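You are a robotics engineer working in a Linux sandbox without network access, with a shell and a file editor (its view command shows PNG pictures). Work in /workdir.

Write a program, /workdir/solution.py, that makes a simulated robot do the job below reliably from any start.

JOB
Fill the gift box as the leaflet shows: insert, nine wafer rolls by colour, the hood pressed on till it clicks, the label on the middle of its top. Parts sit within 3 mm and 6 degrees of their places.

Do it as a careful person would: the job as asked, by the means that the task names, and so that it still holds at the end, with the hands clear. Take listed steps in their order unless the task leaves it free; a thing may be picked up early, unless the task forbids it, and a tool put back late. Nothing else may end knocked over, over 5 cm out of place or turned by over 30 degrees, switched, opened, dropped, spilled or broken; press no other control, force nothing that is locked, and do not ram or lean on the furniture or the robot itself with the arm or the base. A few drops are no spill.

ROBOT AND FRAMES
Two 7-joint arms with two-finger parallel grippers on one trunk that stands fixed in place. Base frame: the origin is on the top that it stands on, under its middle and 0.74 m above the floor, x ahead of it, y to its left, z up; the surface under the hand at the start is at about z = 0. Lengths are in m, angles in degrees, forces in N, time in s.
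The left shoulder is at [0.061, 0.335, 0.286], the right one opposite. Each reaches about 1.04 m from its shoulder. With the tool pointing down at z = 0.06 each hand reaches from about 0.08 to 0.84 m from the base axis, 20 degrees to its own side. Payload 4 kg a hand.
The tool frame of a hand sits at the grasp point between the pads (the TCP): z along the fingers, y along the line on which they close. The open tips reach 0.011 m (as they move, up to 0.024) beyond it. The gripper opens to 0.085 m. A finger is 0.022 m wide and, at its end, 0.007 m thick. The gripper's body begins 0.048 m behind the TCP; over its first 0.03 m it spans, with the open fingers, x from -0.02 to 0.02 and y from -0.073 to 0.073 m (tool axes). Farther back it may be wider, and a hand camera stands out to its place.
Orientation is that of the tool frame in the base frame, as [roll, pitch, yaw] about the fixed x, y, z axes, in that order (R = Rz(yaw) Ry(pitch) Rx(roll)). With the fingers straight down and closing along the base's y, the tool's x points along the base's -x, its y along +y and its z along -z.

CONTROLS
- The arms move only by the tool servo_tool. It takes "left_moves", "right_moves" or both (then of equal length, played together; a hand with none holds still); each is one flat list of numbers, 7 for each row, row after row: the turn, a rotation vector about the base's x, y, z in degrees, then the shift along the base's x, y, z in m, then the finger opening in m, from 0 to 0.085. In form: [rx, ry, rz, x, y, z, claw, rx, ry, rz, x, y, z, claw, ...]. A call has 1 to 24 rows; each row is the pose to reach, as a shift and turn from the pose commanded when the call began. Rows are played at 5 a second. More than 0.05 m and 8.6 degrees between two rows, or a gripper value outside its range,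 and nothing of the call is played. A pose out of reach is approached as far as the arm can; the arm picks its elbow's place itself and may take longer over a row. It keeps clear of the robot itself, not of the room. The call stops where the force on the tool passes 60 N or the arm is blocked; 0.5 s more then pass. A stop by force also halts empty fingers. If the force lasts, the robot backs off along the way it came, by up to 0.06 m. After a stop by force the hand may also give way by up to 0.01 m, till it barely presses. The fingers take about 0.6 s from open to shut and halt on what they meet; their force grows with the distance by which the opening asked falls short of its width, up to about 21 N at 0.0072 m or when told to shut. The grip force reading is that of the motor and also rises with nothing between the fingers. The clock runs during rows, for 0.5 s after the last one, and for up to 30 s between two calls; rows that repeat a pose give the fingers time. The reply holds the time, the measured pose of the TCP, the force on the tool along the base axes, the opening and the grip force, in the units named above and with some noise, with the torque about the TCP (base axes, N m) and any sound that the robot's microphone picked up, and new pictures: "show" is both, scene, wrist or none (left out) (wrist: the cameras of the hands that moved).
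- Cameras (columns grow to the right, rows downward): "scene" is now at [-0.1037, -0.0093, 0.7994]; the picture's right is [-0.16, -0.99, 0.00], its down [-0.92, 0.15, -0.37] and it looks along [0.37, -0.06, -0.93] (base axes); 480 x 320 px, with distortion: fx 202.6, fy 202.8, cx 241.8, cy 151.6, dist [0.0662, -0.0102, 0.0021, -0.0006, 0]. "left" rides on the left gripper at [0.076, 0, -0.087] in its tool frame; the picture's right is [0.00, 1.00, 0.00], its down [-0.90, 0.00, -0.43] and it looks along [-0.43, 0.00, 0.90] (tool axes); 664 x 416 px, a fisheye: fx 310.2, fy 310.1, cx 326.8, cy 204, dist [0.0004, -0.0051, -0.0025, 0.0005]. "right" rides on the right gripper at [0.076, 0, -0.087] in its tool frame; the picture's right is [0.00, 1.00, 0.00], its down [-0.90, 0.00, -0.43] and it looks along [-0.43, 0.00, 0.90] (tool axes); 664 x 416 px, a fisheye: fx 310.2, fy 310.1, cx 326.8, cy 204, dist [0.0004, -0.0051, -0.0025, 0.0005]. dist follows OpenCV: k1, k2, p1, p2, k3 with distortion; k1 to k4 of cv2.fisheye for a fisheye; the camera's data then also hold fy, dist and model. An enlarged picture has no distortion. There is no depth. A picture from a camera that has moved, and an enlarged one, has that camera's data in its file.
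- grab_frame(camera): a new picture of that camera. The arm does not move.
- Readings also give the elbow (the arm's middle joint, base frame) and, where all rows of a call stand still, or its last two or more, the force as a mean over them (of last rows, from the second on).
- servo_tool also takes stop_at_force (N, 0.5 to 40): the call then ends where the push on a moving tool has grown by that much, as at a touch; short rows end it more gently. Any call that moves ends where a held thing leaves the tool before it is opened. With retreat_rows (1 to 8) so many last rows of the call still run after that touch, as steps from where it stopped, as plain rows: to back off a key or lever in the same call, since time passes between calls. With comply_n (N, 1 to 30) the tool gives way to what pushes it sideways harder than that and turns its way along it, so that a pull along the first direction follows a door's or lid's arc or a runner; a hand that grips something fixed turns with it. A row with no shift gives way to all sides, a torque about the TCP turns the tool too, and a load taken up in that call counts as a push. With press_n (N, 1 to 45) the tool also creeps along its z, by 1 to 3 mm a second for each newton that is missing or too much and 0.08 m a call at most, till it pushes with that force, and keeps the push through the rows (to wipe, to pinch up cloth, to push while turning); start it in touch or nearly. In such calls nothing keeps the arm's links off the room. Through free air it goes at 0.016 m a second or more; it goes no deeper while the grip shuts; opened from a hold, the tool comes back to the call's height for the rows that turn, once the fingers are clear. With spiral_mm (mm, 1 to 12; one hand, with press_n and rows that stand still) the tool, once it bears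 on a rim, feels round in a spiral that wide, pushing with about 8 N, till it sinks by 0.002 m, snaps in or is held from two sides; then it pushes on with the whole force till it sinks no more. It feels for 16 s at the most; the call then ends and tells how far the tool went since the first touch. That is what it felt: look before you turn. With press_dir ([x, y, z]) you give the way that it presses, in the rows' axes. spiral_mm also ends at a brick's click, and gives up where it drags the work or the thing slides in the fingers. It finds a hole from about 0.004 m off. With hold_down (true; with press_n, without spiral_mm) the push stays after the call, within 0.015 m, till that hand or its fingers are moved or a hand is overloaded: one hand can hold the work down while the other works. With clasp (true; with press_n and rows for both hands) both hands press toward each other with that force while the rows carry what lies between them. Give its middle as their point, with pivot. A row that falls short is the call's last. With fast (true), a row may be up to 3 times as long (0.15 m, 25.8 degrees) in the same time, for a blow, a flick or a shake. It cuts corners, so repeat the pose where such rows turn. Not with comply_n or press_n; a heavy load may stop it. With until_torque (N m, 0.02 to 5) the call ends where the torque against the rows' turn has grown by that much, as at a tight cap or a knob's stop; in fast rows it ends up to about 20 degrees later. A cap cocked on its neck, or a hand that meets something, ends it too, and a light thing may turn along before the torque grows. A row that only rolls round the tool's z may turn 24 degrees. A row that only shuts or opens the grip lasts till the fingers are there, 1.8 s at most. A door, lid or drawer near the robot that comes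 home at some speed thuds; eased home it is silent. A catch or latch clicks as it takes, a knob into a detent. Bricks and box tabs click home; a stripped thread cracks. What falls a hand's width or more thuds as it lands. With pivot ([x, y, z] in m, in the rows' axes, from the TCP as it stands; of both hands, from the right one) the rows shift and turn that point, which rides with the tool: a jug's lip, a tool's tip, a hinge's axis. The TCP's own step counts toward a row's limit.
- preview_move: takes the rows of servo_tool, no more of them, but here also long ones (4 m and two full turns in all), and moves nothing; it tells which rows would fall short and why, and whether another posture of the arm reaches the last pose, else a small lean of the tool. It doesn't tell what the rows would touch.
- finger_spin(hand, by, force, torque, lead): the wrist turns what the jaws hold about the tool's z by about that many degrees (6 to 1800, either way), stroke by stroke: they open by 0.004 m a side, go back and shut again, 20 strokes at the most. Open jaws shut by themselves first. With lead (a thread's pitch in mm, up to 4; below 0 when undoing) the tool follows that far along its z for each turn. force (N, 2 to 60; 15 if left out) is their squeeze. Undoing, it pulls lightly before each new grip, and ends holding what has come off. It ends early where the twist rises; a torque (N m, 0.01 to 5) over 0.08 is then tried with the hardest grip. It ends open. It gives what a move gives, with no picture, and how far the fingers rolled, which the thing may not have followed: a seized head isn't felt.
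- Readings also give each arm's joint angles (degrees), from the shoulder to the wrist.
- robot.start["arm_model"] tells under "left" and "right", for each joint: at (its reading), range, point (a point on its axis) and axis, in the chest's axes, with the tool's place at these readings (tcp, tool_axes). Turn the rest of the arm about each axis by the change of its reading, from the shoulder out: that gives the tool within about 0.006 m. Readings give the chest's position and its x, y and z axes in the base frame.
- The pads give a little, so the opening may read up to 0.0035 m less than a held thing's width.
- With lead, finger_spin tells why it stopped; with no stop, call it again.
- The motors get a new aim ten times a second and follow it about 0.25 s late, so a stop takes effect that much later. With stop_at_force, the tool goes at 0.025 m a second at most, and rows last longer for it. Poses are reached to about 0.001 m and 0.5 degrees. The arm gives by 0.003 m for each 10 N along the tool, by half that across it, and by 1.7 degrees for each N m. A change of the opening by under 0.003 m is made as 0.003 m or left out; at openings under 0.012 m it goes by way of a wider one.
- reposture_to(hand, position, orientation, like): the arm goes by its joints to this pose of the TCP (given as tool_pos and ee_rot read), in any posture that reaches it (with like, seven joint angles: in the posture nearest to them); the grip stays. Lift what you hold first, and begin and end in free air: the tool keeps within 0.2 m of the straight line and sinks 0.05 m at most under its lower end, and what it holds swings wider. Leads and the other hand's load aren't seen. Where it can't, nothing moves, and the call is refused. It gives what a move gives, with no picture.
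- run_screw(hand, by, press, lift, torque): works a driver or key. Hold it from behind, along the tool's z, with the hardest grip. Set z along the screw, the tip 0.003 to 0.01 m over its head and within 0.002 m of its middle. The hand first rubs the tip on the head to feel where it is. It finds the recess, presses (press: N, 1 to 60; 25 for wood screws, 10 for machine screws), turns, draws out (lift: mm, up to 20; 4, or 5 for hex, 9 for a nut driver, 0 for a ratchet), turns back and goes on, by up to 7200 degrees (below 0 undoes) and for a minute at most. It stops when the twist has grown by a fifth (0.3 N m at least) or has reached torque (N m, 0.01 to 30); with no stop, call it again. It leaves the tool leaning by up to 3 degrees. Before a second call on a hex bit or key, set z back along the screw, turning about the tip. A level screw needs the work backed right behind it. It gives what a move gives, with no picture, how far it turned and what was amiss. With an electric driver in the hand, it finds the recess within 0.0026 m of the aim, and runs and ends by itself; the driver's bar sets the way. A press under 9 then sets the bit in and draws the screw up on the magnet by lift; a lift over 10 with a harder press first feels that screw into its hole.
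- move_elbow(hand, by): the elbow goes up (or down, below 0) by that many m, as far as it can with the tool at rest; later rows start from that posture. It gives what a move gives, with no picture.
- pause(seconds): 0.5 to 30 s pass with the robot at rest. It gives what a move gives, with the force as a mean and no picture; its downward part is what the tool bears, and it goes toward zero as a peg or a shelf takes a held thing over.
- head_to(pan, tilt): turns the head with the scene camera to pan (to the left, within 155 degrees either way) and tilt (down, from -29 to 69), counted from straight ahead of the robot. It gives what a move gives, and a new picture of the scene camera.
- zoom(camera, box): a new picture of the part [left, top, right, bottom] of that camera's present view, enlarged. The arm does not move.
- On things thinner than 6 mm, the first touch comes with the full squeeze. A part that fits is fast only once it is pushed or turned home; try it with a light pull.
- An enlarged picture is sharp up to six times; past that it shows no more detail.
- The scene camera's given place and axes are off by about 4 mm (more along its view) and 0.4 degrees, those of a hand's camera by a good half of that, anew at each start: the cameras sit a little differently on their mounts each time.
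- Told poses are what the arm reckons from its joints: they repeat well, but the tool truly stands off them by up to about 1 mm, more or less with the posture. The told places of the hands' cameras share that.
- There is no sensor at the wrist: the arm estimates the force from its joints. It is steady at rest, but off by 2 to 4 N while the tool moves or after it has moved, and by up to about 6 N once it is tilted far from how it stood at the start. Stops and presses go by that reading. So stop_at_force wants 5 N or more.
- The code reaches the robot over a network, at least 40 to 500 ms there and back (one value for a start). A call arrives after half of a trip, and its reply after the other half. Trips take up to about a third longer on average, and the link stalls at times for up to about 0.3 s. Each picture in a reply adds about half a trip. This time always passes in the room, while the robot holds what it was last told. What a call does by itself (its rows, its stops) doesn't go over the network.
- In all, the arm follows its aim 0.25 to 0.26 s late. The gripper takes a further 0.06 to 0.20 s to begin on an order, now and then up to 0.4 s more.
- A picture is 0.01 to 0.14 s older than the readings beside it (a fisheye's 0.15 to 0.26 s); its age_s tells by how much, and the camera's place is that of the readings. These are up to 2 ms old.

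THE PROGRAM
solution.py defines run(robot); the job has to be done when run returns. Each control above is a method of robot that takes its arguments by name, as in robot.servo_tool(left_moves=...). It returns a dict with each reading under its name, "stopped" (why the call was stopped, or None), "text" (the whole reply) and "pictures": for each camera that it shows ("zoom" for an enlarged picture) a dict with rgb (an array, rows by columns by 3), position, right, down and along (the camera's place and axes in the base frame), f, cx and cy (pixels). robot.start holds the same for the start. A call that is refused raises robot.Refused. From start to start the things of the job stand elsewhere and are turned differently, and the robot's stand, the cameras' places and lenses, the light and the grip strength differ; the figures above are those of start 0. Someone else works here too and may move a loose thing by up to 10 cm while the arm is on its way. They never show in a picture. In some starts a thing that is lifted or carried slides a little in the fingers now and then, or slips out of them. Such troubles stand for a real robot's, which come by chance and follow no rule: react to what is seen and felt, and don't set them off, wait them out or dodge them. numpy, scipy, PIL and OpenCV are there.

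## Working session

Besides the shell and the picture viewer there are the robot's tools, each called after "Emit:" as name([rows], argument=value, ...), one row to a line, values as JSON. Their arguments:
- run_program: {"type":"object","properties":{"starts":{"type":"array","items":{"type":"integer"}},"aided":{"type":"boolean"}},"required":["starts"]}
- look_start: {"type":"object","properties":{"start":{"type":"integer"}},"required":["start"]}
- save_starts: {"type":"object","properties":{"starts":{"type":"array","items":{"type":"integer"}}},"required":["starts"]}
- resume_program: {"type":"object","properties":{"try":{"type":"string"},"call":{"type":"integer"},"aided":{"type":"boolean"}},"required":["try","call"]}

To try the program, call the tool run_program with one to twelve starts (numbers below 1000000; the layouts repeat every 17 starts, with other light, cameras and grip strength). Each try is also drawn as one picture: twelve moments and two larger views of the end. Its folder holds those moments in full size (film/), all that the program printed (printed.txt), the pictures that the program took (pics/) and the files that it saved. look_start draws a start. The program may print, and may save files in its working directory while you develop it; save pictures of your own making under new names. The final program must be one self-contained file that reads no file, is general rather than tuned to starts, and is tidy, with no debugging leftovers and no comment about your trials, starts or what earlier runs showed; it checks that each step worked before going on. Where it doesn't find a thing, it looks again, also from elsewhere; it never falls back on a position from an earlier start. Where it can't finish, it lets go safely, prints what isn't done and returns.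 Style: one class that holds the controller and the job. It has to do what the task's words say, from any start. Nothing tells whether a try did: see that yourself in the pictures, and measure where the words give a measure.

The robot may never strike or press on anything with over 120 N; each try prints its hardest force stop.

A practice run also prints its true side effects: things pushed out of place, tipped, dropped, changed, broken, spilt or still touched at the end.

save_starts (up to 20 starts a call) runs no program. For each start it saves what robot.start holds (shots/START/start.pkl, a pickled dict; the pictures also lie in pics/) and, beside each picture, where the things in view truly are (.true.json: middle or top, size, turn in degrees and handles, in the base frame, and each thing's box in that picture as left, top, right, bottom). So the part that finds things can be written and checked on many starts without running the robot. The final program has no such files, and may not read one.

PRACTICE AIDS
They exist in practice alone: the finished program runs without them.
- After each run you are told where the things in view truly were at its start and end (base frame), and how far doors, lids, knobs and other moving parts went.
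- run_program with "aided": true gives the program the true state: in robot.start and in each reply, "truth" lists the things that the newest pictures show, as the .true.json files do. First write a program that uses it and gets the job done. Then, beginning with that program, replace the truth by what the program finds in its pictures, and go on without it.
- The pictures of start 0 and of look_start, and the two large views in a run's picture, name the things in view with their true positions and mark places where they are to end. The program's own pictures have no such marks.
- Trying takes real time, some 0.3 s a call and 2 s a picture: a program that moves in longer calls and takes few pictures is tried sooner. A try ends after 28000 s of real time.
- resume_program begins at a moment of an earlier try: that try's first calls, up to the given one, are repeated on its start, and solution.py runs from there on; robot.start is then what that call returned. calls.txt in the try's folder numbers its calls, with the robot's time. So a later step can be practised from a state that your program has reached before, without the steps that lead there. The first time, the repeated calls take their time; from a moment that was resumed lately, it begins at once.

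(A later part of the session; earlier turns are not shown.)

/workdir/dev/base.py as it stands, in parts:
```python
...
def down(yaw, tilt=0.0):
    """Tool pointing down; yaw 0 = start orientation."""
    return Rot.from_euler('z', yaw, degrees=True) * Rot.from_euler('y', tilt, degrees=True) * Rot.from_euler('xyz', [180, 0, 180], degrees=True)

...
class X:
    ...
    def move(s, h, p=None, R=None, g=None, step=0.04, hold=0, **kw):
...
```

View /workdir/pics/a.png

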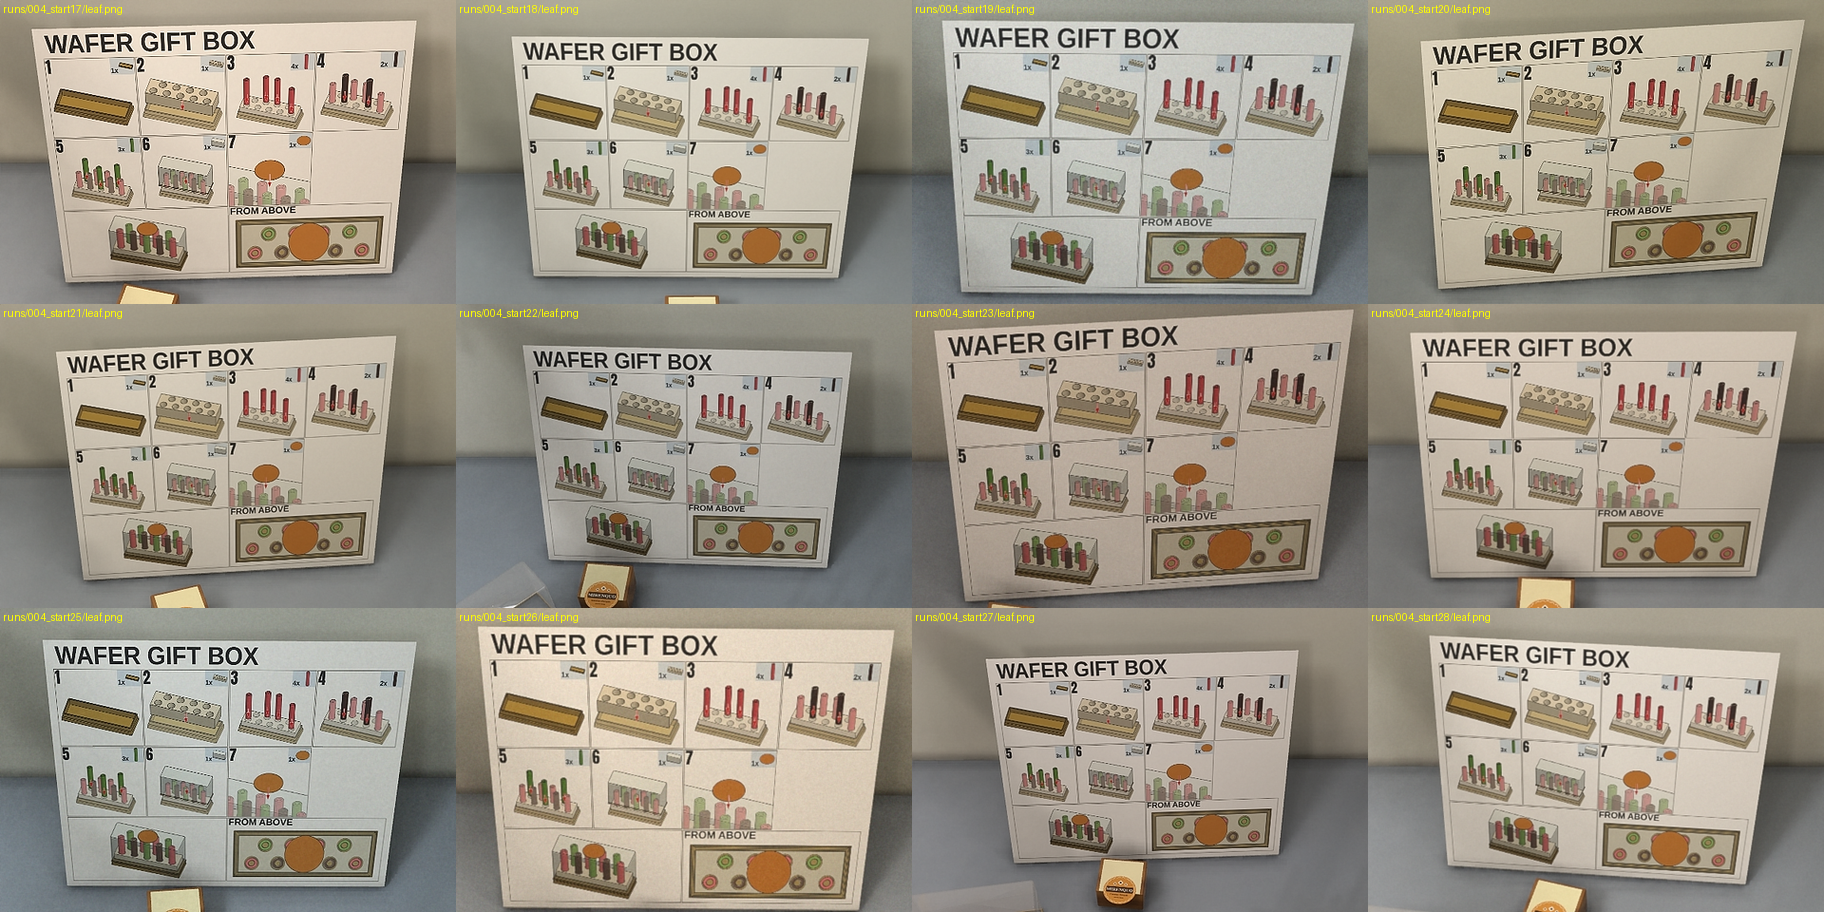

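View /workdir/runs/004_start25/film.png

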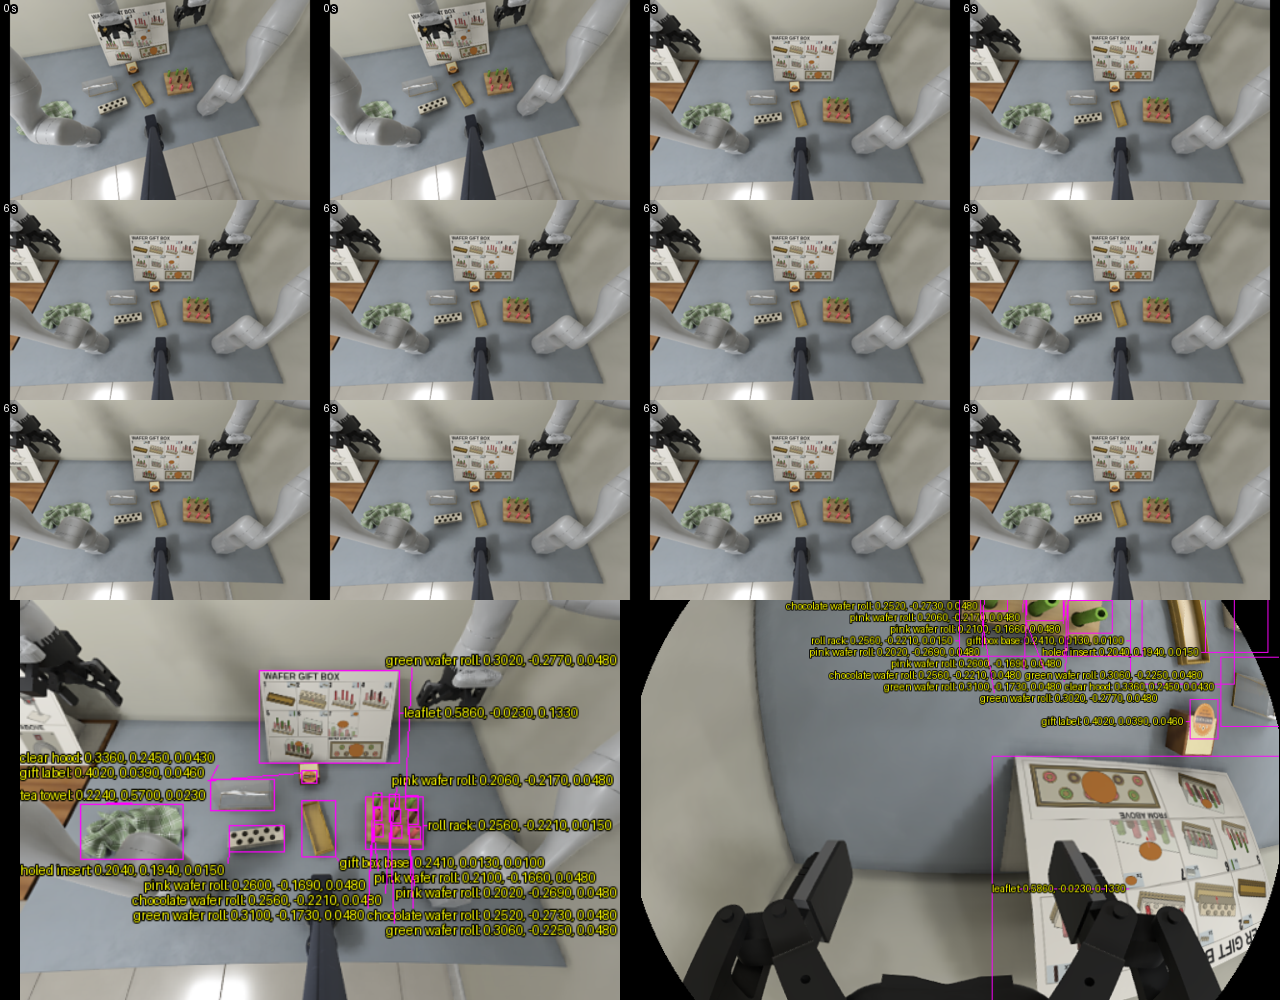

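View /workdir/pics/b.png

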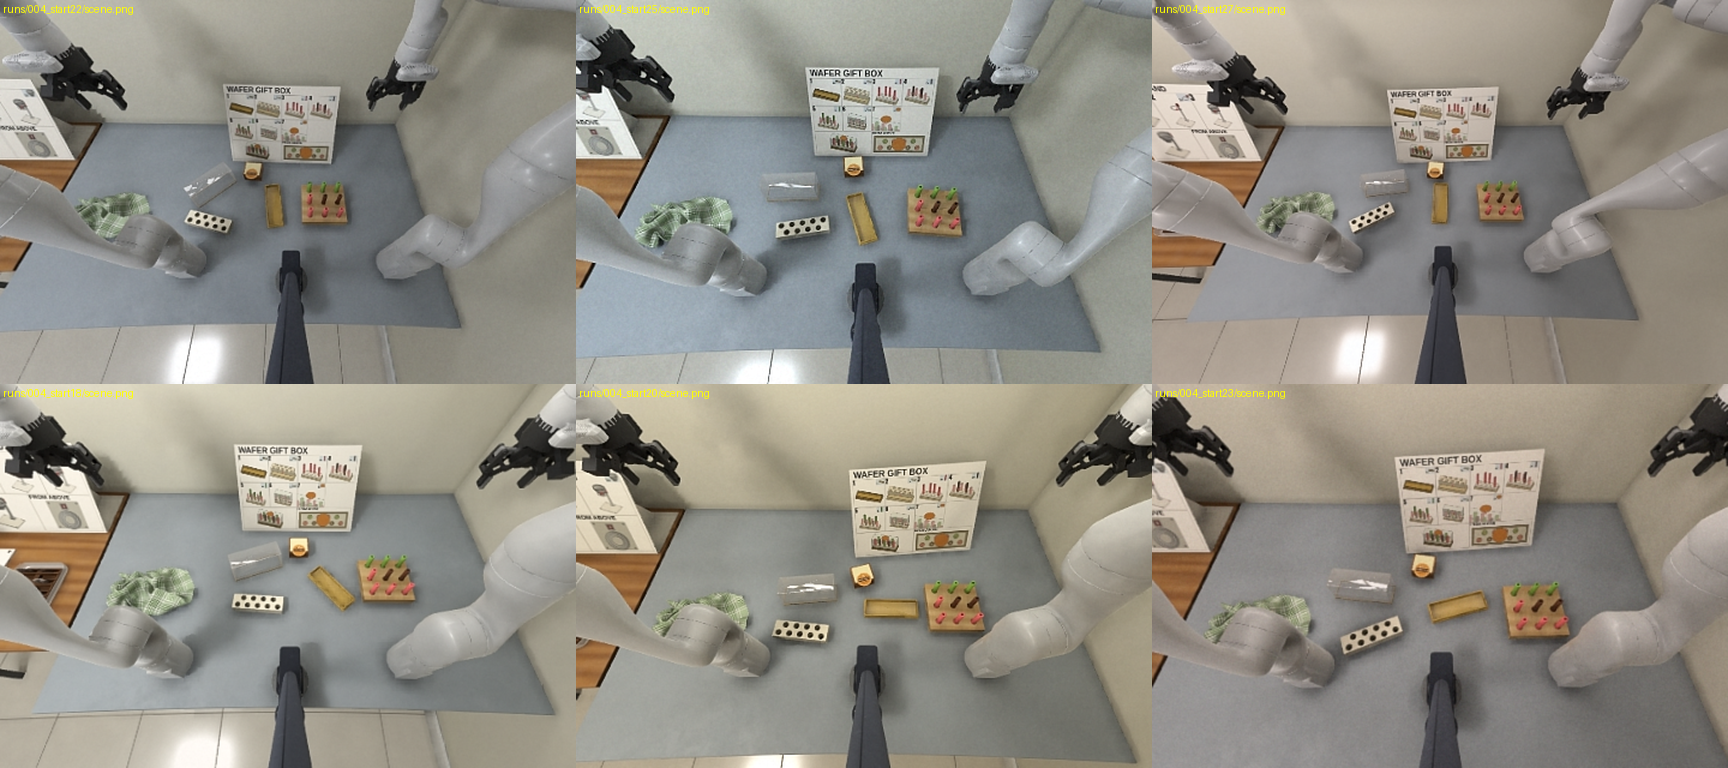

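```bash
cd /workdir
python3 -c "
import pickle
for i in range(17):
    d=pickle.load(open(f'shots/{i}/start.pkl','rb'))
    print(i,'L',d['left_joint angles'],d['left_elbow'],'R',d['right_joint angles'],d['right_elbow'], round(d['pictures']['scene']['f']),round(d['pictures']['left']['f']),round(d['pictures']['right']['f']),d['pictures']['left']['rgb'].shape)
print(d.keys())
"
cat dev/base.py > solution.py; cat >> solution.py <<'EOF'

def run(robot):
    x = X(robot)
    def st(h, tag):
        r = x.last
        print(tag, r['time'], r[h+'_tool_pos'], r[h+'_joint angles'], r[h+'_elbow'], [l for l in r['text'].split('\n') if ':' not in l or 'reach' in l or 'allow' in l])
    st('right', 'start')
    x.last = robot.move_elbow(hand='right', by=0.1); st('right', 'elbow up')
    x.move('right', [0.26, -0.22, 0.2]); st('right', 'rack')
    x.last = robot.move_elbow(hand='right', by=0.1); st('right', 'elbow up')
    x.move('left', [0.40, 0.45, 0.33]); st('left', 'park')
    for k in range(2):
        x.move('right', [0.24, 0.0, 0.2], down(-90)); st('right', 'box')
        x.move('right', [0.21, -0.27, 0.2], down(0)); st('right', 'rack')
    x.move('right', [0.21, -0.27, 0.2], down(-90)); st('right', 'rack')
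    x.move('right', [0.21, -0.27, 0.2], down(-180)); st('right', 'rack')
    x.move('right', [0.21, -0.27, 0.1], down(-180)); st('right', 'rack')
    x.move('right', [0.21, -0.27, 0.2], down(-180)); st('right', 'rack')
    for rows in ([0,0,0,0,0.5,0,0.085], [0,0,0,-0.1,0,-0.1,0.085], [0,0,170,0,0,0,0.085], [0,0,-170,0,0,0,0.085], [0,0,0,0,0.01,0,0.085]):
        r = robot.preview_move(right_moves=rows); print({k: v for k, v in r.items()})
EOF
```

```text
0 L [10.9, 23.8, -30.1, 82.4, 12.1, 76.9, 138.3] [0.2249, 0.3042, 0.6722] R [29.1, 27.1, 56.6, 95.9, -24.0, 70.1, -147.1] [0.235, -0.2422, 0.6579] 203 310 310 (416, 664, 3)
1 L [46.3, 24.6, -3.4, 81.0, 1.5, 74.4, 130.3] [0.185, 0.2079, 0.6689] R [9.0, 18.5, 44.4, 90.0, -13.2, 76.9, -143.2] [0.197, -0.3159, 0.6829] 216 310 310 (416, 664, 3)
2 L [14.4, 24.8, -25.2, 86.4, 10.9, 71.2, 138.9] [0.2299, 0.292, 0.6691] R [119.8, -30.7, 73.3, 99.7, 29.4, 89.9, 131.0] [0.1731, -0.5068, 0.651] 203 310 310 (416, 664, 3)
3 L [34.8, 23.2, -17.0, 84.7, 6.9, 73.1, 127.5] [0.1981, 0.2409, 0.673] R [-11.8, 13.5, 26.8, 84.6, -6.1, 83.4, -141.4] [0.1581, -0.3569, 0.6939] 181 310 310 (416, 664, 3)
4 L [46.7, 25.7, -3.2, 82.9, 1.5, 71.5, 130.0] [0.189, 0.2011, 0.665] R [10.0, 17.0, 44.3, 93.4, -12.3, 74.4, -143.5] [0.1868, -0.3149, 0.6872] 182 310 310 (416, 664, 3)
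5 L [-37.1, 32.0, -71.3, 91.6, 30.8, 78.7, 142.2] [0.2282, 0.4689, 0.6461] R [-2.1, 19.8, -40.6, 83.3, 12.9, 81.5, 141.3] [0.1989, -0.3421, 0.6832] 244 310 310 (416, 664, 3)
6 L [30.8, 39.2, -5.5, 43.3, 3.4, 97.6, 145.3] [0.2911, 0.1991, 0.6119] R [16.0, 23.8, 53.7, 87.2, -19.4, 78.8, -140.8] [0.2299, -0.2891, 0.6689] 190 310 310 (416, 664, 3)
7 L [48.3, 20.6, 2.6, 74.4, -0.9, 84.9, 134.2] [0.1621, 0.223, 0.68] R [-1.8, 26.3, 38.2, 84.2, -16.4, 75.2, -138.6] [0.2498, -0.3432, 0.6609] 245 310 310 (416, 664, 3)
8 L [23.6, 28.8, -20.0, 79.6, 9.9, 73.3, 135.9] [0.246, 0.255, 0.6561] R [-127.6, -45.5, -74.5, 94.0, -44.1, 98.1, -128.5] [0.2378, -0.083, 0.576] 248 310 310 (416, 664, 3)
9 L [27.2, 43.0, -22.9, 39.2, 15.6, 99.8, 138.3] [0.3159, 0.2051, 0.5949] R [106.1, -38.8, 70.3, 99.3, 36.4, 94.7, 142.6] [0.1409, -0.5759, 0.618] 187 310 310 (416, 664, 3)
10 L [8.2, 22.3, -32.0, 82.1, 11.8, 78.9, 139.5] [0.2161, 0.3138, 0.6761] R [27.8, 25.6, 54.4, 95.1, -21.9, 70.8, -148.8] [0.2289, -0.2501, 0.6631] 203 310 310 (416, 664, 3)
11 L [12.8, 34.8, -29.9, 59.0, 16.6, 89.8, 141.9] [0.2928, 0.2831, 0.6329] R [31.4, 28.5, 62.6, 80.4, -25.2, 86.0, -150.1] [0.2399, -0.23, 0.6531] 220 310 310 (416, 664, 3)
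12 L [0.6, 10.0, -22.7, 90.7, 3.9, 80.0, 156.2] [0.131, 0.3349, 0.7009] R [-6.1, 34.5, -44.5, 82.0, 24.5, 73.5, 139.7] [0.2931, -0.3619, 0.635] 185 310 310 (416, 664, 3)
13 L [-2.7, 18.2, -37.1, 89.2, 11.1, 76.4, 144.3] [0.187, 0.343, 0.6869] R [-35.0, 24.4, -55.5, 98.6, 21.5, 68.5, 153.7] [0.194, -0.434, 0.6708] 202 310 310 (416, 664, 3)
14 L [-1.6, 22.8, -42.5, 86.7, 15.6, 76.5, 137.6] [0.219, 0.3411, 0.6751] R [-33.4, 36.4, -76.8, 86.2, 35.5, 85.4, 136.3] [0.259, -0.4729, 0.6279] 258 310 310 (416, 664, 3)
15 L [-5.2, 18.6, -39.5, 91.8, 12.2, 73.9, 143.7] [0.1892, 0.3489, 0.6859] R [-22.5, 19.8, -60.2, 90.5, 17.4, 79.8, 140.6] [0.1841, -0.3911, 0.684] 210 310 310 (416, 664, 3)
16 L [34.4, 47.8, -15.4, 28.8, 11.7, 104.2, 138.0] [0.3191, 0.159, 0.5699] R [-12.8, 26.3, 40.8, 86.2, -17.6, 73.9, -124.6] [0.2441, -0.3789, 0.6611] 220 310 310 (416, 664, 3)
dict_keys(['stopped', 'text', 'time', 'left_tool_pos', 'left_ee_rot', 'left_contact_force', 'left_ft_torque', 'left_finger_gap', 'left_finger_force', 'left_joint angles', 'left_elbow', 'right_tool_pos', 'right_ee_rot', 'right_contact_force', 'right_ft_torque', 'right_finger_gap', 'right_finger_force', 'right_joint angles', 'right_elbow', 'chest position', 'chest axes', 'head pan, tilt', 'pictures', 'arm_model'])
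```

Emit:
run_program(starts=[25], aided=true)

```text
start 25: the program ran to its end; ended at 30 s after 17 calls; force stops 0; side effects: none; picture: runs/005_start25/film.png
truly, at the start (base frame, m): gift box base middle [0.241, 0.013, 0.01], turned 17.0 degrees; holed insert middle [0.204, 0.194, 0.015], turned 99.0 degrees; pink wafer roll middle [0.21, -0.166, 0.048], turned -94.0 degrees; pink wafer roll middle [0.206, -0.217, 0.048], turned -94.0 degrees; pink wafer roll middle [0.202, -0.269, 0.048], turned -94.0 degrees; pink wafer roll middle [0.26, -0.169, 0.048], turned -94.0 degrees; chocolate wafer roll middle [0.256, -0.221, 0.048], turned -94.0 degrees; chocolate wafer roll middle [0.252, -0.273, 0.048], turned -94.0 degrees; green wafer roll middle [0.31, -0.173, 0.048], turned -94.0 degrees; green wafer roll middle [0.306, -0.225, 0.048], turned -94.0 degrees; green wafer roll middle [0.302, -0.277, 0.048], turned -94.0 degrees; gift label middle [0.402, 0.039, 0.046], turned -85.0 degrees; clear hood middle [0.336, 0.245, 0.043], turned -88.0 degrees; leaflet middle [0.586, -0.023, 0.133], turned -90.0 degrees; label block middle [0.428, 0.041, 0.023], turned -85.0 degrees; roll rack middle [0.256, -0.221, 0.015], turned -94.0 degrees
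truly, at the end (base frame, m): gift box base middle [0.241, 0.013, 0.01], turned 17.0 degrees; holed insert middle [0.204, 0.194, 0.015], turned 99.0 degrees; pink wafer roll middle [0.21, -0.166, 0.048], turned -94.0 degrees; pink wafer roll middle [0.206, -0.217, 0.048], turned -94.0 degrees; pink wafer roll middle [0.202, -0.269, 0.048], turned -94.0 degrees; pink wafer roll middle [0.26, -0.169, 0.048], turned -94.0 degrees; chocolate wafer roll middle [0.256, -0.221, 0.048], turned -94.0 degrees; chocolate wafer roll middle [0.252, -0.273, 0.048], turned -94.0 degrees; green wafer roll middle [0.31, -0.173, 0.048], turned -94.0 degrees; green wafer roll middle [0.306, -0.225, 0.048], turned -94.0 degrees; green wafer roll middle [0.302, -0.277, 0.048], turned -94.0 degrees; gift label middle [0.402, 0.039, 0.046], turned -85.0 degrees; clear hood middle [0.336, 0.245, 0.043], turned -88.0 degrees; roll rack middle [0.256, -0.221, 0.015], turned -94.0 degrees; tea towel middle [0.224, 0.57, 0.023], its own corners [[0.286, 0.671, 0.034], [0.172, 0.653, 0.001], [0.217, 0.522, 0.058], [0.32, 0.506, 0.005]], 26% lying open; label block middle [0.428, 0.041, 0.023], turned -85.0 degrees
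 [{'name': 'gift box base', 'centre': [0.241, 0.013, 0.01], 'size': [0.173, 0.06, 0.02], 'yaw': 17.0, 'tilt': 0, 'foot_top_z': [0.0, 0.02]}, {'name': 'holed insert', 'centre': [0.204, 0.194, 0.015], 'size': [0.16, 0.047, 0.03], 'yaw': 99.0, 'tilt': 0, 'foot_top_z': [0.0, 0.03]}, {'name': 'pink wafer roll', 'centre': [0.21, -0.166, 0.048], 'size': [0.016, 0.016, 0.085], 'yaw': -94.0, 'tilt': 0, 'foot_top_z': [0.005, 0.09]}, {'name': 'pink wafer roll', 'centre': [0.206, -0.217, 0.048], 'size': [0.016, 0.016, 0.085], 'yaw': -94.0, 'tilt': 0, 'foot_top_z': [0.005, 0.09]}, {'name': 'pink wafer roll', 'centre': [0.202, -0.269, 0.048], 'size': [0.016, 0.016, 0.085], 'yaw': -94.0, 'tilt': 0, 'foot_top_z': [0.005, 0.09]}, {'name': 'pink wafer roll', 'centre': [0.26, -0.169, 0.048], 'size': [0.016, 0.016, 0.085], 'yaw': -94.0, 'tilt': 0, 'foot_top_z': [0.005, 0.09]}, {'name': 'chocolate wafer roll', 'centre': [0.256, -0.221, 0.048], 'size': [0.016, 0.016, 0.085], 'yaw': -94.0, 'tilt': 0, 'foot_top_z': [0.005, 0.09]}, {'name': 'chocolate wafer roll', 'centre': [0.252, -0.273, 0.048], 'size': [0.016, 0.016, 0.085], 'yaw': -94.0, 'tilt': 0, 'foot_top_z': [0.005, 0.09]}, {'name': 'green wafer roll', 'centre': [0.31, -0.173, 0.048], 'size': [0.016, 0.016, 0.085], 'yaw': -94.0, 'tilt': 0, 'foot_top_z': [0.005, 0.09]}, {'name': 'green wafer roll', 'centre': [0.306, -0.225, 0.048], 'size': [0.016, 0.016, 0.085], 'yaw': -94.0, 'tilt': 0, 'foot_top_z': [0.005, 0.09]}, {'name': 'green wafer roll', 'centre': [0.302, -0.277, 0.048], 'size': [0.016, 0.016, 0.085], 'yaw': -94.0, 'tilt': 0, 'foot_top_z': [0.005, 0.09]}, {'name': 'gift label', 'centre': [0.402, 0.039, 0.046], 'size': [0.048, 0.048, 0.0], 'yaw': -85.0, 'tilt': 0, 'foot_top_z': [0.046, 0.047]}, {'name': 'clear hood', 'centre': [0.336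, 0.245, 0.043], 'size': [0.173, 0.06, 0.086], 'yaw': -88.0, 'tilt': 0, 'foot_top_z': [0.0, 0.086]}, {'name': 'roll rack', 'centre': [0.256, -0.221, 0.015], 'size': [0.16, 0.15, 0.03], 'yaw': -94.0, 'tilt': 0, 'foot_top_z': [0.0, 0.03]}, {'name': 'tea towel', 'centre': [0.224, 0.57, 0.023], 'corners': [[0.157, 0.645, 0.027], [0.183, 0.431, 0.008], [0.306, 0.461, 0.009], [0.286, 0.671, 0.034]], 'top_z': 0.067, 'own_corners': [[0.286, 0.671, 0.034], [0.172, 0.653, 0.001], [0.217, 0.522, 0.058], [0.32, 0.506, 0.005]], 'lies_open': 0.26}, {'name': 'label block', 'centre': [0.428, 0.041, 0.023], 'size': [0.07, 0.06, 0.046], 'yaw': -85.0, 'tilt': 0, 'foot_top_z': [0.0, 0.046]}], 'pictures': {}}
```

```bash
cd /workdir; cat runs/005_start25/printed.txt
```

```text
start 0.0 [0.455, -0.2975, 0.272] [-45.0, 41.0, -87.7, 95.4, 41.2, 84.3, 133.2] [0.2439, -0.53, 0.6081] []
elbow up 3.2 [0.4548, -0.2973, 0.272] [-6.6, 14.8, -14.1, 96.5, 3.8, 69.0, 171.6] [0.1651, -0.3479, 0.693] []
rack 5.0 [0.2592, -0.2211, 0.1998] [3.3, -2.2, -24.3, 130.7, -0.8, 51.0, 153.1] [0.0421, -0.3369, 0.706] ["right joints allow a turn about the tool's z of: [330.0, -20.0]"]
elbow up 5.8 [0.2596, -0.2205, 0.1996] [3.2, -1.9, -24.2, 130.6, -1.0, 51.1, 153.3] [0.0442, -0.337, 0.7062] ['right hand out of reach, approached as far as the arm can: row 1']
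park 9.1 [0.3998, 0.4501, 0.3304] [-75.5, 22.2, -77.7, 92.9, 21.5, 82.5, 175.6] [0.088, 0.4809, 0.678] ["left joints allow a turn about the tool's z of: [40.0, -360.0]"]
box 12.2 [0.2401, -0.0001, 0.2] [48.1, 17.5, -16.8, 108.1, 6.2, 55.5, 22.2] [0.1471, -0.2409, 0.688] ["right joints allow a turn about the tool's z of: [250.0, -220.0]"]
rack 15.2 [0.2091, -0.2702, 0.1997] [39.6, -13.6, 14.3, 139.6, 4.0, 53.5, 151.9] [-0.012, -0.396, 0.6951] ["right joints allow a turn about the tool's z of: [320.0, -30.0]"]
box 18.1 [0.2398, 0.0002, 0.2] [57.2, 16.6, -5.2, 108.4, 1.8, 55.2, 26.5] [0.1291, -0.2329, 0.689] ["right joints allow a turn about the tool's z of: [250.0, -220.0]"]
rack 21.1 [0.2091, -0.2701, 0.2001] [37.5, -13.5, 12.7, 139.6, 3.5, 53.5, 152.8] [-0.0141, -0.3929, 0.6949] ["right joints allow a turn about the tool's z of: [320.0, -30.0]"]
rack 24.1 [0.2104, -0.2702, 0.2001] [19.2, -12.2, -1.7, 138.8, -0.4, 53.6, 69.2] [-0.0221, -0.3641, 0.6971] ["right joints allow a turn about the tool's z of: [230.0, -120.0]"]
rack 27.1 [0.2103, -0.2704, 0.2001] [1.1, -12.6, -15.5, 138.5, -4.2, 53.8, -14.2] [-0.033, -0.337, 0.6958] ["right joints allow a turn about the tool's z of: [140.0, -210.0]"]
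rack 28.2 [0.2096, -0.2703, 0.1528] [-7.3, -5.1, -25.7, 145.0, -3.6, 39.8, -15.8] [0.02, -0.331, 0.705] ['right hand out of reach, approached as far as the arm can: row 2 (row 2: joint 4 at its end (1 is at the shoulder); short by 0.02 m and 0.0 degrees)', "right joints allow a turn about the tool's z of: [270.0, -190.0]"]
rack 29.4 [0.2102, -0.2697, 0.2531] [-7.2, -18.7, -18.9, 130.4, -6.5, 67.4, -8.5] [-0.0761, -0.3189, 0.6841] ["right joints allow a turn about the tool's z of: [280.0, -260.0]"]
{'stopped': None, 'text': 'every row is in reach', 'every row is in reach': '', 'truth': [{'name': 'gift box base', 'centre': [0.241, 0.013, 0.01], 'size': [0.173, 0.06, 0.02], 'yaw': 17.0, 'tilt': 0, 'foot_top_z': [0.0, 0.02]}, {'name': 'holed insert', 'centre': [0.204, 0.194, 0.015], 'size': [0.16, 0.047, 0.03], 'yaw': 99.0, 'tilt': 0, 'foot_top_z': [0.0, 0.03]}, {'name': 'pink wafer roll', 'centre': [0.21, -0.166, 0.048], 'size': [0.016, 0.016, 0.085], 'yaw': -94.0, 'tilt': 0, 'foot_top_z': [0.005, 0.09]}, {'name': 'pink wafer roll', 'centre': [0.206, -0.217, 0.048], 'size': [0.016, 0.016, 0.085], 'yaw': -94.0, 'tilt': 0, 'foot_top_z': [0.005, 0.09]}, {'name': 'pink wafer roll', 'centre': [0.202, -0.269, 0.048], 'size': [0.016, 0.016, 0.085], 'yaw': -94.0, 'tilt': 0, 'foot_top_z': [0.005, 0.09]}, {'name': 'pink wafer roll', 'centre': [0.26, -0.169, 0.048], 'size': [0.016, 0.016, 0.085], 'yaw': -94.0, 'tilt': 0, 'foot_top_z': [0.005, 0.09]}, {'name': 'chocolate wafer roll', 'centre': [0.256, -0.221, 0.048], 'size': [0.016, 0.016, 0.085], 'yaw': -94.0, 'tilt': 0, 'foot_top_z': [0.005, 0.09]}, {'name': 'chocolate wafer roll', 'centre': [0.252, -0.273, 0.048], 'size': [0.016, 0.016, 0.085], 'yaw': -94.0, 'tilt': 0, 'foot_top_z': [0.005, 0.09]}, {'name': 'green wafer roll', 'centre':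 [0.31, -0.173, 0.048], 'size': [0.016, 0.016, 0.085], 'yaw': -94.0, 'tilt': 0, 'foot_top_z': [0.005, 0.09]}, {'name': 'green wafer roll', 'centre': [0.306, -0.225, 0.048], 'size': [0.016, 0.016, 0.085], 'yaw': -94.0, 'tilt': 0, 'foot_top_z': [0.005, 0.09]}, {'name': 'green wafer roll', 'centre': [0.302, -0.277, 0.048], 'size': [0.016, 0.016, 0.085], 'yaw': -94.0, 'tilt': 0, 'foot_top_z': [0.005, 0.09]}, {'name': 'gift label', 'centre': [0.402, 0.039, 0.046], 'size': [0.048, 0.048, 0.0], 'yaw': -85.0, 'tilt': 0, 'foot_top_z': [0.046, 0.047]}, {'name': 'clear hood', 'centre': [0.336, 0.245, 0.043], 'size': [0.173, 0.06, 0.086], 'yaw': -88.0, 'tilt': 0, 'foot_top_z': [0.0, 0.086]}, {'name': 'roll rack', 'centre': [0.256, -0.221, 0.015], 'size': [0.16, 0.15, 0.03], 'yaw': -94.0, 'tilt': 0, 'foot_top_z': [0.0, 0.03]}, {'name': 'tea towel', 'centre': [0.224, 0.57, 0.023], 'corners': [[0.157, 0.645, 0.027], [0.183, 0.431, 0.008], [0.306, 0.461, 0.009], [0.286, 0.671, 0.034]], 'top_z': 0.067, 'own_corners': [[0.286, 0.671, 0.034], [0.172, 0.653, 0.001], [0.217, 0.522, 0.058], [0.32, 0.506, 0.005]], 'lies_open': 0.26}, {'name': 'label block', 'centre': [0.428, 0.041, 0.023], 'size': [0.07, 0.06, 0.046], 'yaw': -85.0, 'tilt': 0, 'foot_top_z': [0.0, 0.046]}], 'pictures': {}}
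{'stopped': None, 'text': "right hand would fall short: row 1 (row 1: the arm would meet the robot's body; short by 0.071 m and 0.0 degrees; no clear posture reaches the last pose from here)", 'right hand would fall short': "row 1 (row 1: the arm would meet the robot's body; short by 0.071 m and 0.0 degrees; no clear posture reaches the last pose from here)", 'truth': [{'name': 'gift box base', 'centre': [0.241, 0.013, 0.01], 'size': [0.173, 0.06, 0.02], 'yaw': 17.0, 'tilt': 0, 'foot_top_z': [0.0, 0.02]}, {'name': 'holed insert', 'centre': [0.204, 0.194, 0.015], 'size': [0.16, 0.047, 0.03], 'yaw': 99.0, 'tilt': 0, 'foot_top_z': [0.0, 0.03]}, {'name': 'pink wafer roll', 'centre': [0.21, -0.166, 0.048], 'size': [0.016, 0.016, 0.085], 'yaw': -94.0, 'tilt': 0, 'foot_top_z': [0.005, 0.09]}, {'name': 'pink wafer roll', 'centre': [0.206, -0.217, 0.048], 'size': [0.016, 0.016, 0.085], 'yaw': -94.0, 'tilt': 0, 'foot_top_z': [0.005, 0.09]}, {'name': 'pink wafer roll', 'centre': [0.202, -0.269, 0.048], 'size': [0.016, 0.016, 0.085], 'yaw': -94.0, 'tilt': 0, 'foot_top_z': [0.005, 0.09]}, {'name': 'pink wafer roll', 'centre': [0.26, -0.169, 0.048], 'size': [0.016, 0.016, 0.085], 'yaw': -94.0, 'tilt': 0, 'foot_top_z': [0.005, 0.09]}, {'name': 'chocolate wafer roll', 'centre': [0.256, -0.221, 0.048], 'size': [0.016, 0.016, 0.085], 'yaw': -94.0, 'tilt': 0, 'foot_top_z': [0.005, 0.09]}, {'name': 'chocolate wafer roll', 'centre': [0.252, -0.273, 0.048], 'size': [0.016, 0.016, 0.085], 'yaw': -94.0, 'tilt': 0, 'foot_top_z': [0.005, 0.09]}, {'name': 'green wafer roll', 'centre': [0.31, -0.173, 0.048], 'size': [0.016, 0.016, 0.085], 'yaw': -94.0, 'tilt': 0, 'foot_top_z': [0.005, 0.09]}, {'name': 'green wafer roll', 'centre': [0.306, -0.225, 0.048], 'size': [0.016, 0.016, 0.085], 'yaw': -94.0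, 'tilt': 0, 'foot_top_z': [0.005, 0.09]}, {'name': 'green wafer roll', 'centre': [0.302, -0.277, 0.048], 'size': [0.016, 0.016, 0.085], 'yaw': -94.0, 'tilt': 0, 'foot_top_z': [0.005, 0.09]}, {'name': 'gift label', 'centre': [0.402, 0.039, 0.046], 'size': [0.048, 0.048, 0.0], 'yaw': -85.0, 'tilt': 0, 'foot_top_z': [0.046, 0.047]}, {'name': 'clear hood', 'centre': [0.336, 0.245, 0.043], 'size': [0.173, 0.06, 0.086], 'yaw': -88.0, 'tilt': 0, 'foot_top_z': [0.0, 0.086]}, {'name': 'roll rack', 'centre': [0.256, -0.221, 0.015], 'size': [0.16, 0.15, 0.03], 'yaw': -94.0, 'tilt': 0, 'foot_top_z': [0.0, 0.03]}, {'name': 'tea towel', 'centre': [0.224, 0.57, 0.023], 'corners': [[0.157, 0.645, 0.027], [0.183, 0.431, 0.008], [0.306, 0.461, 0.009], [0.286, 0.671, 0.034]], 'top_z': 0.067, 'own_corners': [[0.286, 0.671, 0.034], [0.172, 0.653, 0.001], [0.217, 0.522, 0.058], [0.32, 0.506, 0.005]], 'lies_open': 0.26}, {'name': 'label block', 'centre': [0.428, 0.041, 0.023], 'size': [0.07, 0.06, 0.046], 'yaw': -85.0, 'tilt': 0, 'foot_top_z': [0.0, 0.046]}], 'pictures': {}}
{'stopped': None, 'text': 'every row is in reach', 'every row is in reach': '', 'truth': [{'name': 'gift box base', 'centre': [0.241, 0.013, 0.01], 'size': [0.173, 0.06, 0.02], 'yaw': 17.0, 'tilt': 0, 'foot_top_z': [0.0, 0.02]}, {'name': 'holed insert', 'centre': [0.204, 0.194, 0.015], 'size': [0.16, 0.047, 0.03], 'yaw': 99.0, 'tilt': 0, 'foot_top_z': [0.0, 0.03]}, {'name': 'pink wafer roll', 'centre': [0.21, -0.166, 0.048], 'size': [0.016, 0.016, 0.085], 'yaw': -94.0, 'tilt': 0, 'foot_top_z': [0.005, 0.09]}, {'name': 'pink wafer roll', 'centre': [0.206, -0.217, 0.048], 'size': [0.016, 0.016, 0.085], 'yaw': -94.0, 'tilt': 0, 'foot_top_z': [0.005, 0.09]}, {'name': 'pink wafer roll', 'centre': [0.202, -0.269, 0.048], 'size':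 [0.016, 0.016, 0.085], 'yaw': -94.0, 'tilt': 0, 'foot_top_z': [0.005, 0.09]}, {'name': 'pink wafer roll', 'centre': [0.26, -0.169, 0.048], 'size': [0.016, 0.016, 0.085], 'yaw': -94.0, 'tilt': 0, 'foot_top_z': [0.005, 0.09]}, {'name': 'chocolate wafer roll', 'centre': [0.256, -0.221, 0.048], 'size': [0.016, 0.016, 0.085], 'yaw': -94.0, 'tilt': 0, 'foot_top_z': [0.005, 0.09]}, {'name': 'chocolate wafer roll', 'centre': [0.252, -0.273, 0.048], 'size': [0.016, 0.016, 0.085], 'yaw': -94.0, 'tilt': 0, 'foot_top_z': [0.005, 0.09]}, {'name': 'green wafer roll', 'centre': [0.31, -0.173, 0.048], 'size': [0.016, 0.016, 0.085], 'yaw': -94.0, 'tilt': 0, 'foot_top_z': [0.005, 0.09]}, {'name': 'green wafer roll', 'centre': [0.306, -0.225, 0.048], 'size': [0.016, 0.016, 0.085], 'yaw': -94.0, 'tilt': 0, 'foot_top_z': [0.005, 0.09]}, {'name': 'green wafer roll', 'centre': [0.302, -0.277, 0.048], 'size': [0.016, 0.016, 0.085], 'yaw': -94.0, 'tilt': 0, 'foot_top_z': [0.005, 0.09]}, {'name': 'gift label', 'centre': [0.402, 0.039, 0.046], 'size': [0.048, 0.048, 0.0], 'yaw': -85.0, 'tilt': 0, 'foot_top_z': [0.046, 0.047]}, {'name': 'clear hood', 'centre': [0.336, 0.245, 0.043], 'size': [0.173, 0.06, 0.086], 'yaw': -88.0, 'tilt': 0, 'foot_top_z': [0.0, 0.086]}, {'name': 'roll rack', 'centre': [0.256, -0.221, 0.015], 'size': [0.16, 0.15, 0.03], 'yaw': -94.0, 'tilt': 0, 'foot_top_z': [0.0, 0.03]}, {'name': 'tea towel', 'centre': [0.224, 0.57, 0.023], 'corners': [[0.157, 0.645, 0.027], [0.183, 0.431, 0.008], [0.306, 0.461, 0.009], [0.286, 0.671, 0.034]], 'top_z': 0.067, 'own_corners': [[0.286, 0.671, 0.034], [0.172, 0.653, 0.001], [0.217, 0.522, 0.058], [0.32, 0.506, 0.005]], 'lies_open': 0.26}, {'name': 'label block', 'centre': [0.428, 0.041, 0.023], 'size': [0.07, 0.06, 0.046], 'yaw': -85.0, 'tilt':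 0, 'foot_top_z': [0.0, 0.046]}], 'pictures': {}}
{'stopped': None, 'text': 'every row is in reach', 'every row is in reach': '', 'truth': [{'name': 'gift box base', 'centre': [0.241, 0.013, 0.01], 'size': [0.173, 0.06, 0.02], 'yaw': 17.0, 'tilt': 0, 'foot_top_z': [0.0, 0.02]}, {'name': 'holed insert', 'centre': [0.204, 0.194, 0.015], 'size': [0.16, 0.047, 0.03], 'yaw': 99.0, 'tilt': 0, 'foot_top_z': [0.0, 0.03]}, {'name': 'pink wafer roll', 'centre': [0.21, -0.166, 0.048], 'size': [0.016, 0.016, 0.085], 'yaw': -94.0, 'tilt': 0, 'foot_top_z': [0.005, 0.09]}, {'name': 'pink wafer roll', 'centre': [0.206, -0.217, 0.048], 'size': [0.016, 0.016, 0.085], 'yaw': -94.0, 'tilt': 0, 'foot_top_z': [0.005, 0.09]}, {'name': 'pink wafer roll', 'centre': [0.202, -0.269, 0.048], 'size': [0.016, 0.016, 0.085], 'yaw': -94.0, 'tilt': 0, 'foot_top_z': [0.005, 0.09]}, {'name': 'pink wafer roll', 'centre': [0.26, -0.169, 0.048], 'size': [0.016, 0.016, 0.085], 'yaw': -94.0, 'tilt': 0, 'foot_top_z': [0.005, 0.09]}, {'name': 'chocolate wafer roll', 'centre': [0.256, -0.221, 0.048], 'size': [0.016, 0.016, 0.085], 'yaw': -94.0, 'tilt': 0, 'foot_top_z': [0.005, 0.09]}, {'name': 'chocolate wafer roll', 'centre': [0.252, -0.273, 0.048], 'size': [0.016, 0.016, 0.085], 'yaw': -94.0, 'tilt': 0, 'foot_top_z': [0.005, 0.09]}, {'name': 'green wafer roll', 'centre': [0.31, -0.173, 0.048], 'size': [0.016, 0.016, 0.085], 'yaw': -94.0, 'tilt': 0, 'foot_top_z': [0.005, 0.09]}, {'name': 'green wafer roll', 'centre': [0.306, -0.225, 0.048], 'size': [0.016, 0.016, 0.085], 'yaw': -94.0, 'tilt': 0, 'foot_top_z': [0.005, 0.09]}, {'name': 'green wafer roll', 'centre': [0.302, -0.277, 0.048], 'size': [0.016, 0.016, 0.085], 'yaw': -94.0, 'tilt': 0, 'foot_top_z': [0.005, 0.09]}, {'name': 'gift label', 'centre': [0.402,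 0.039, 0.046], 'size': [0.048, 0.048, 0.0], 'yaw': -85.0, 'tilt': 0, 'foot_top_z': [0.046, 0.047]}, {'name': 'clear hood', 'centre': [0.336, 0.245, 0.043], 'size': [0.173, 0.06, 0.086], 'yaw': -88.0, 'tilt': 0, 'foot_top_z': [0.0, 0.086]}, {'name': 'roll rack', 'centre': [0.256, -0.221, 0.015], 'size': [0.16, 0.15, 0.03], 'yaw': -94.0, 'tilt': 0, 'foot_top_z': [0.0, 0.03]}, {'name': 'tea towel', 'centre': [0.224, 0.57, 0.023], 'corners': [[0.157, 0.645, 0.027], [0.183, 0.431, 0.008], [0.306, 0.461, 0.009], [0.286, 0.671, 0.034]], 'top_z': 0.067, 'own_corners': [[0.286, 0.671, 0.034], [0.172, 0.653, 0.001], [0.217, 0.522, 0.058], [0.32, 0.506, 0.005]], 'lies_open': 0.26}, {'name': 'label block', 'centre': [0.428, 0.041, 0.023], 'size': [0.07, 0.06, 0.046], 'yaw': -85.0, 'tilt': 0, 'foot_top_z': [0.0, 0.046]}], 'pictures': {}}
{'stopped': None, 'text': 'every row is in reach', 'every row is in reach': '', 'truth': [{'name': 'gift box base', 'centre': [0.241, 0.013, 0.01], 'size': [0.173, 0.06, 0.02], 'yaw': 17.0, 'tilt': 0, 'foot_top_z': [0.0, 0.02]}, {'name': 'holed insert', 'centre': [0.204, 0.194, 0.015], 'size': [0.16, 0.047, 0.03], 'yaw': 99.0, 'tilt': 0, 'foot_top_z': [0.0, 0.03]}, {'name': 'pink wafer roll', 'centre': [0.21, -0.166, 0.048], 'size': [0.016, 0.016, 0.085], 'yaw': -94.0, 'tilt': 0, 'foot_top_z': [0.005, 0.09]}, {'name': 'pink wafer roll', 'centre': [0.206, -0.217, 0.048], 'size': [0.016, 0.016, 0.085], 'yaw': -94.0, 'tilt': 0, 'foot_top_z': [0.005, 0.09]}, {'name': 'pink wafer roll', 'centre': [0.202, -0.269, 0.048], 'size': [0.016, 0.016, 0.085], 'yaw': -94.0, 'tilt': 0, 'foot_top_z': [0.005, 0.09]}, {'name': 'pink wafer roll', 'centre': [0.26, -0.169, 0.048], 'size': [0.016, 0.016, 0.085], 'yaw': -94.0, 'tilt': 0, 'foot_top_z': [0.005, 0.09]}, {'name':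 'chocolate wafer roll', 'centre': [0.256, -0.221, 0.048], 'size': [0.016, 0.016, 0.085], 'yaw': -94.0, 'tilt': 0, 'foot_top_z': [0.005, 0.09]}, {'name': 'chocolate wafer roll', 'centre': [0.252, -0.273, 0.048], 'size': [0.016, 0.016, 0.085], 'yaw': -94.0, 'tilt': 0, 'foot_top_z': [0.005, 0.09]}, {'name': 'green wafer roll', 'centre': [0.31, -0.173, 0.048], 'size': [0.016, 0.016, 0.085], 'yaw': -94.0, 'tilt': 0, 'foot_top_z': [0.005, 0.09]}, {'name': 'green wafer roll', 'centre': [0.306, -0.225, 0.048], 'size': [0.016, 0.016, 0.085], 'yaw': -94.0, 'tilt': 0, 'foot_top_z': [0.005, 0.09]}, {'name': 'green wafer roll', 'centre': [0.302, -0.277, 0.048], 'size': [0.016, 0.016, 0.085], 'yaw': -94.0, 'tilt': 0, 'foot_top_z': [0.005, 0.09]}, {'name': 'gift label', 'centre': [0.402, 0.039, 0.046], 'size': [0.048, 0.048, 0.0], 'yaw': -85.0, 'tilt': 0, 'foot_top_z': [0.046, 0.047]}, {'name': 'clear hood', 'centre': [0.336, 0.245, 0.043], 'size': [0.173, 0.06, 0.086], 'yaw': -88.0, 'tilt': 0, 'foot_top_z': [0.0, 0.086]}, {'name': 'roll rack', 'centre': [0.256, -0.221, 0.015], 'size': [0.16, 0.15, 0.03], 'yaw': -94.0, 'tilt': 0, 'foot_top_z': [0.0, 0.03]}, {'name': 'tea towel', 'centre': [0.224, 0.57, 0.023], 'corners': [[0.157, 0.645, 0.027], [0.183, 0.431, 0.008], [0.306, 0.461, 0.009], [0.286, 0.671, 0.034]], 'top_z': 0.067, 'own_corners': [[0.286, 0.671, 0.034], [0.172, 0.653, 0.001], [0.217, 0.522, 0.058], [0.32, 0.506, 0.005]], 'lies_open': 0.26}, {'name': 'label block', 'centre': [0.428, 0.041, 0.023], 'size': [0.07, 0.06, 0.046], 'yaw': -85.0, 'tilt': 0, 'foot_top_z': [0.0, 0.046]}], 'pictures': {}}
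```

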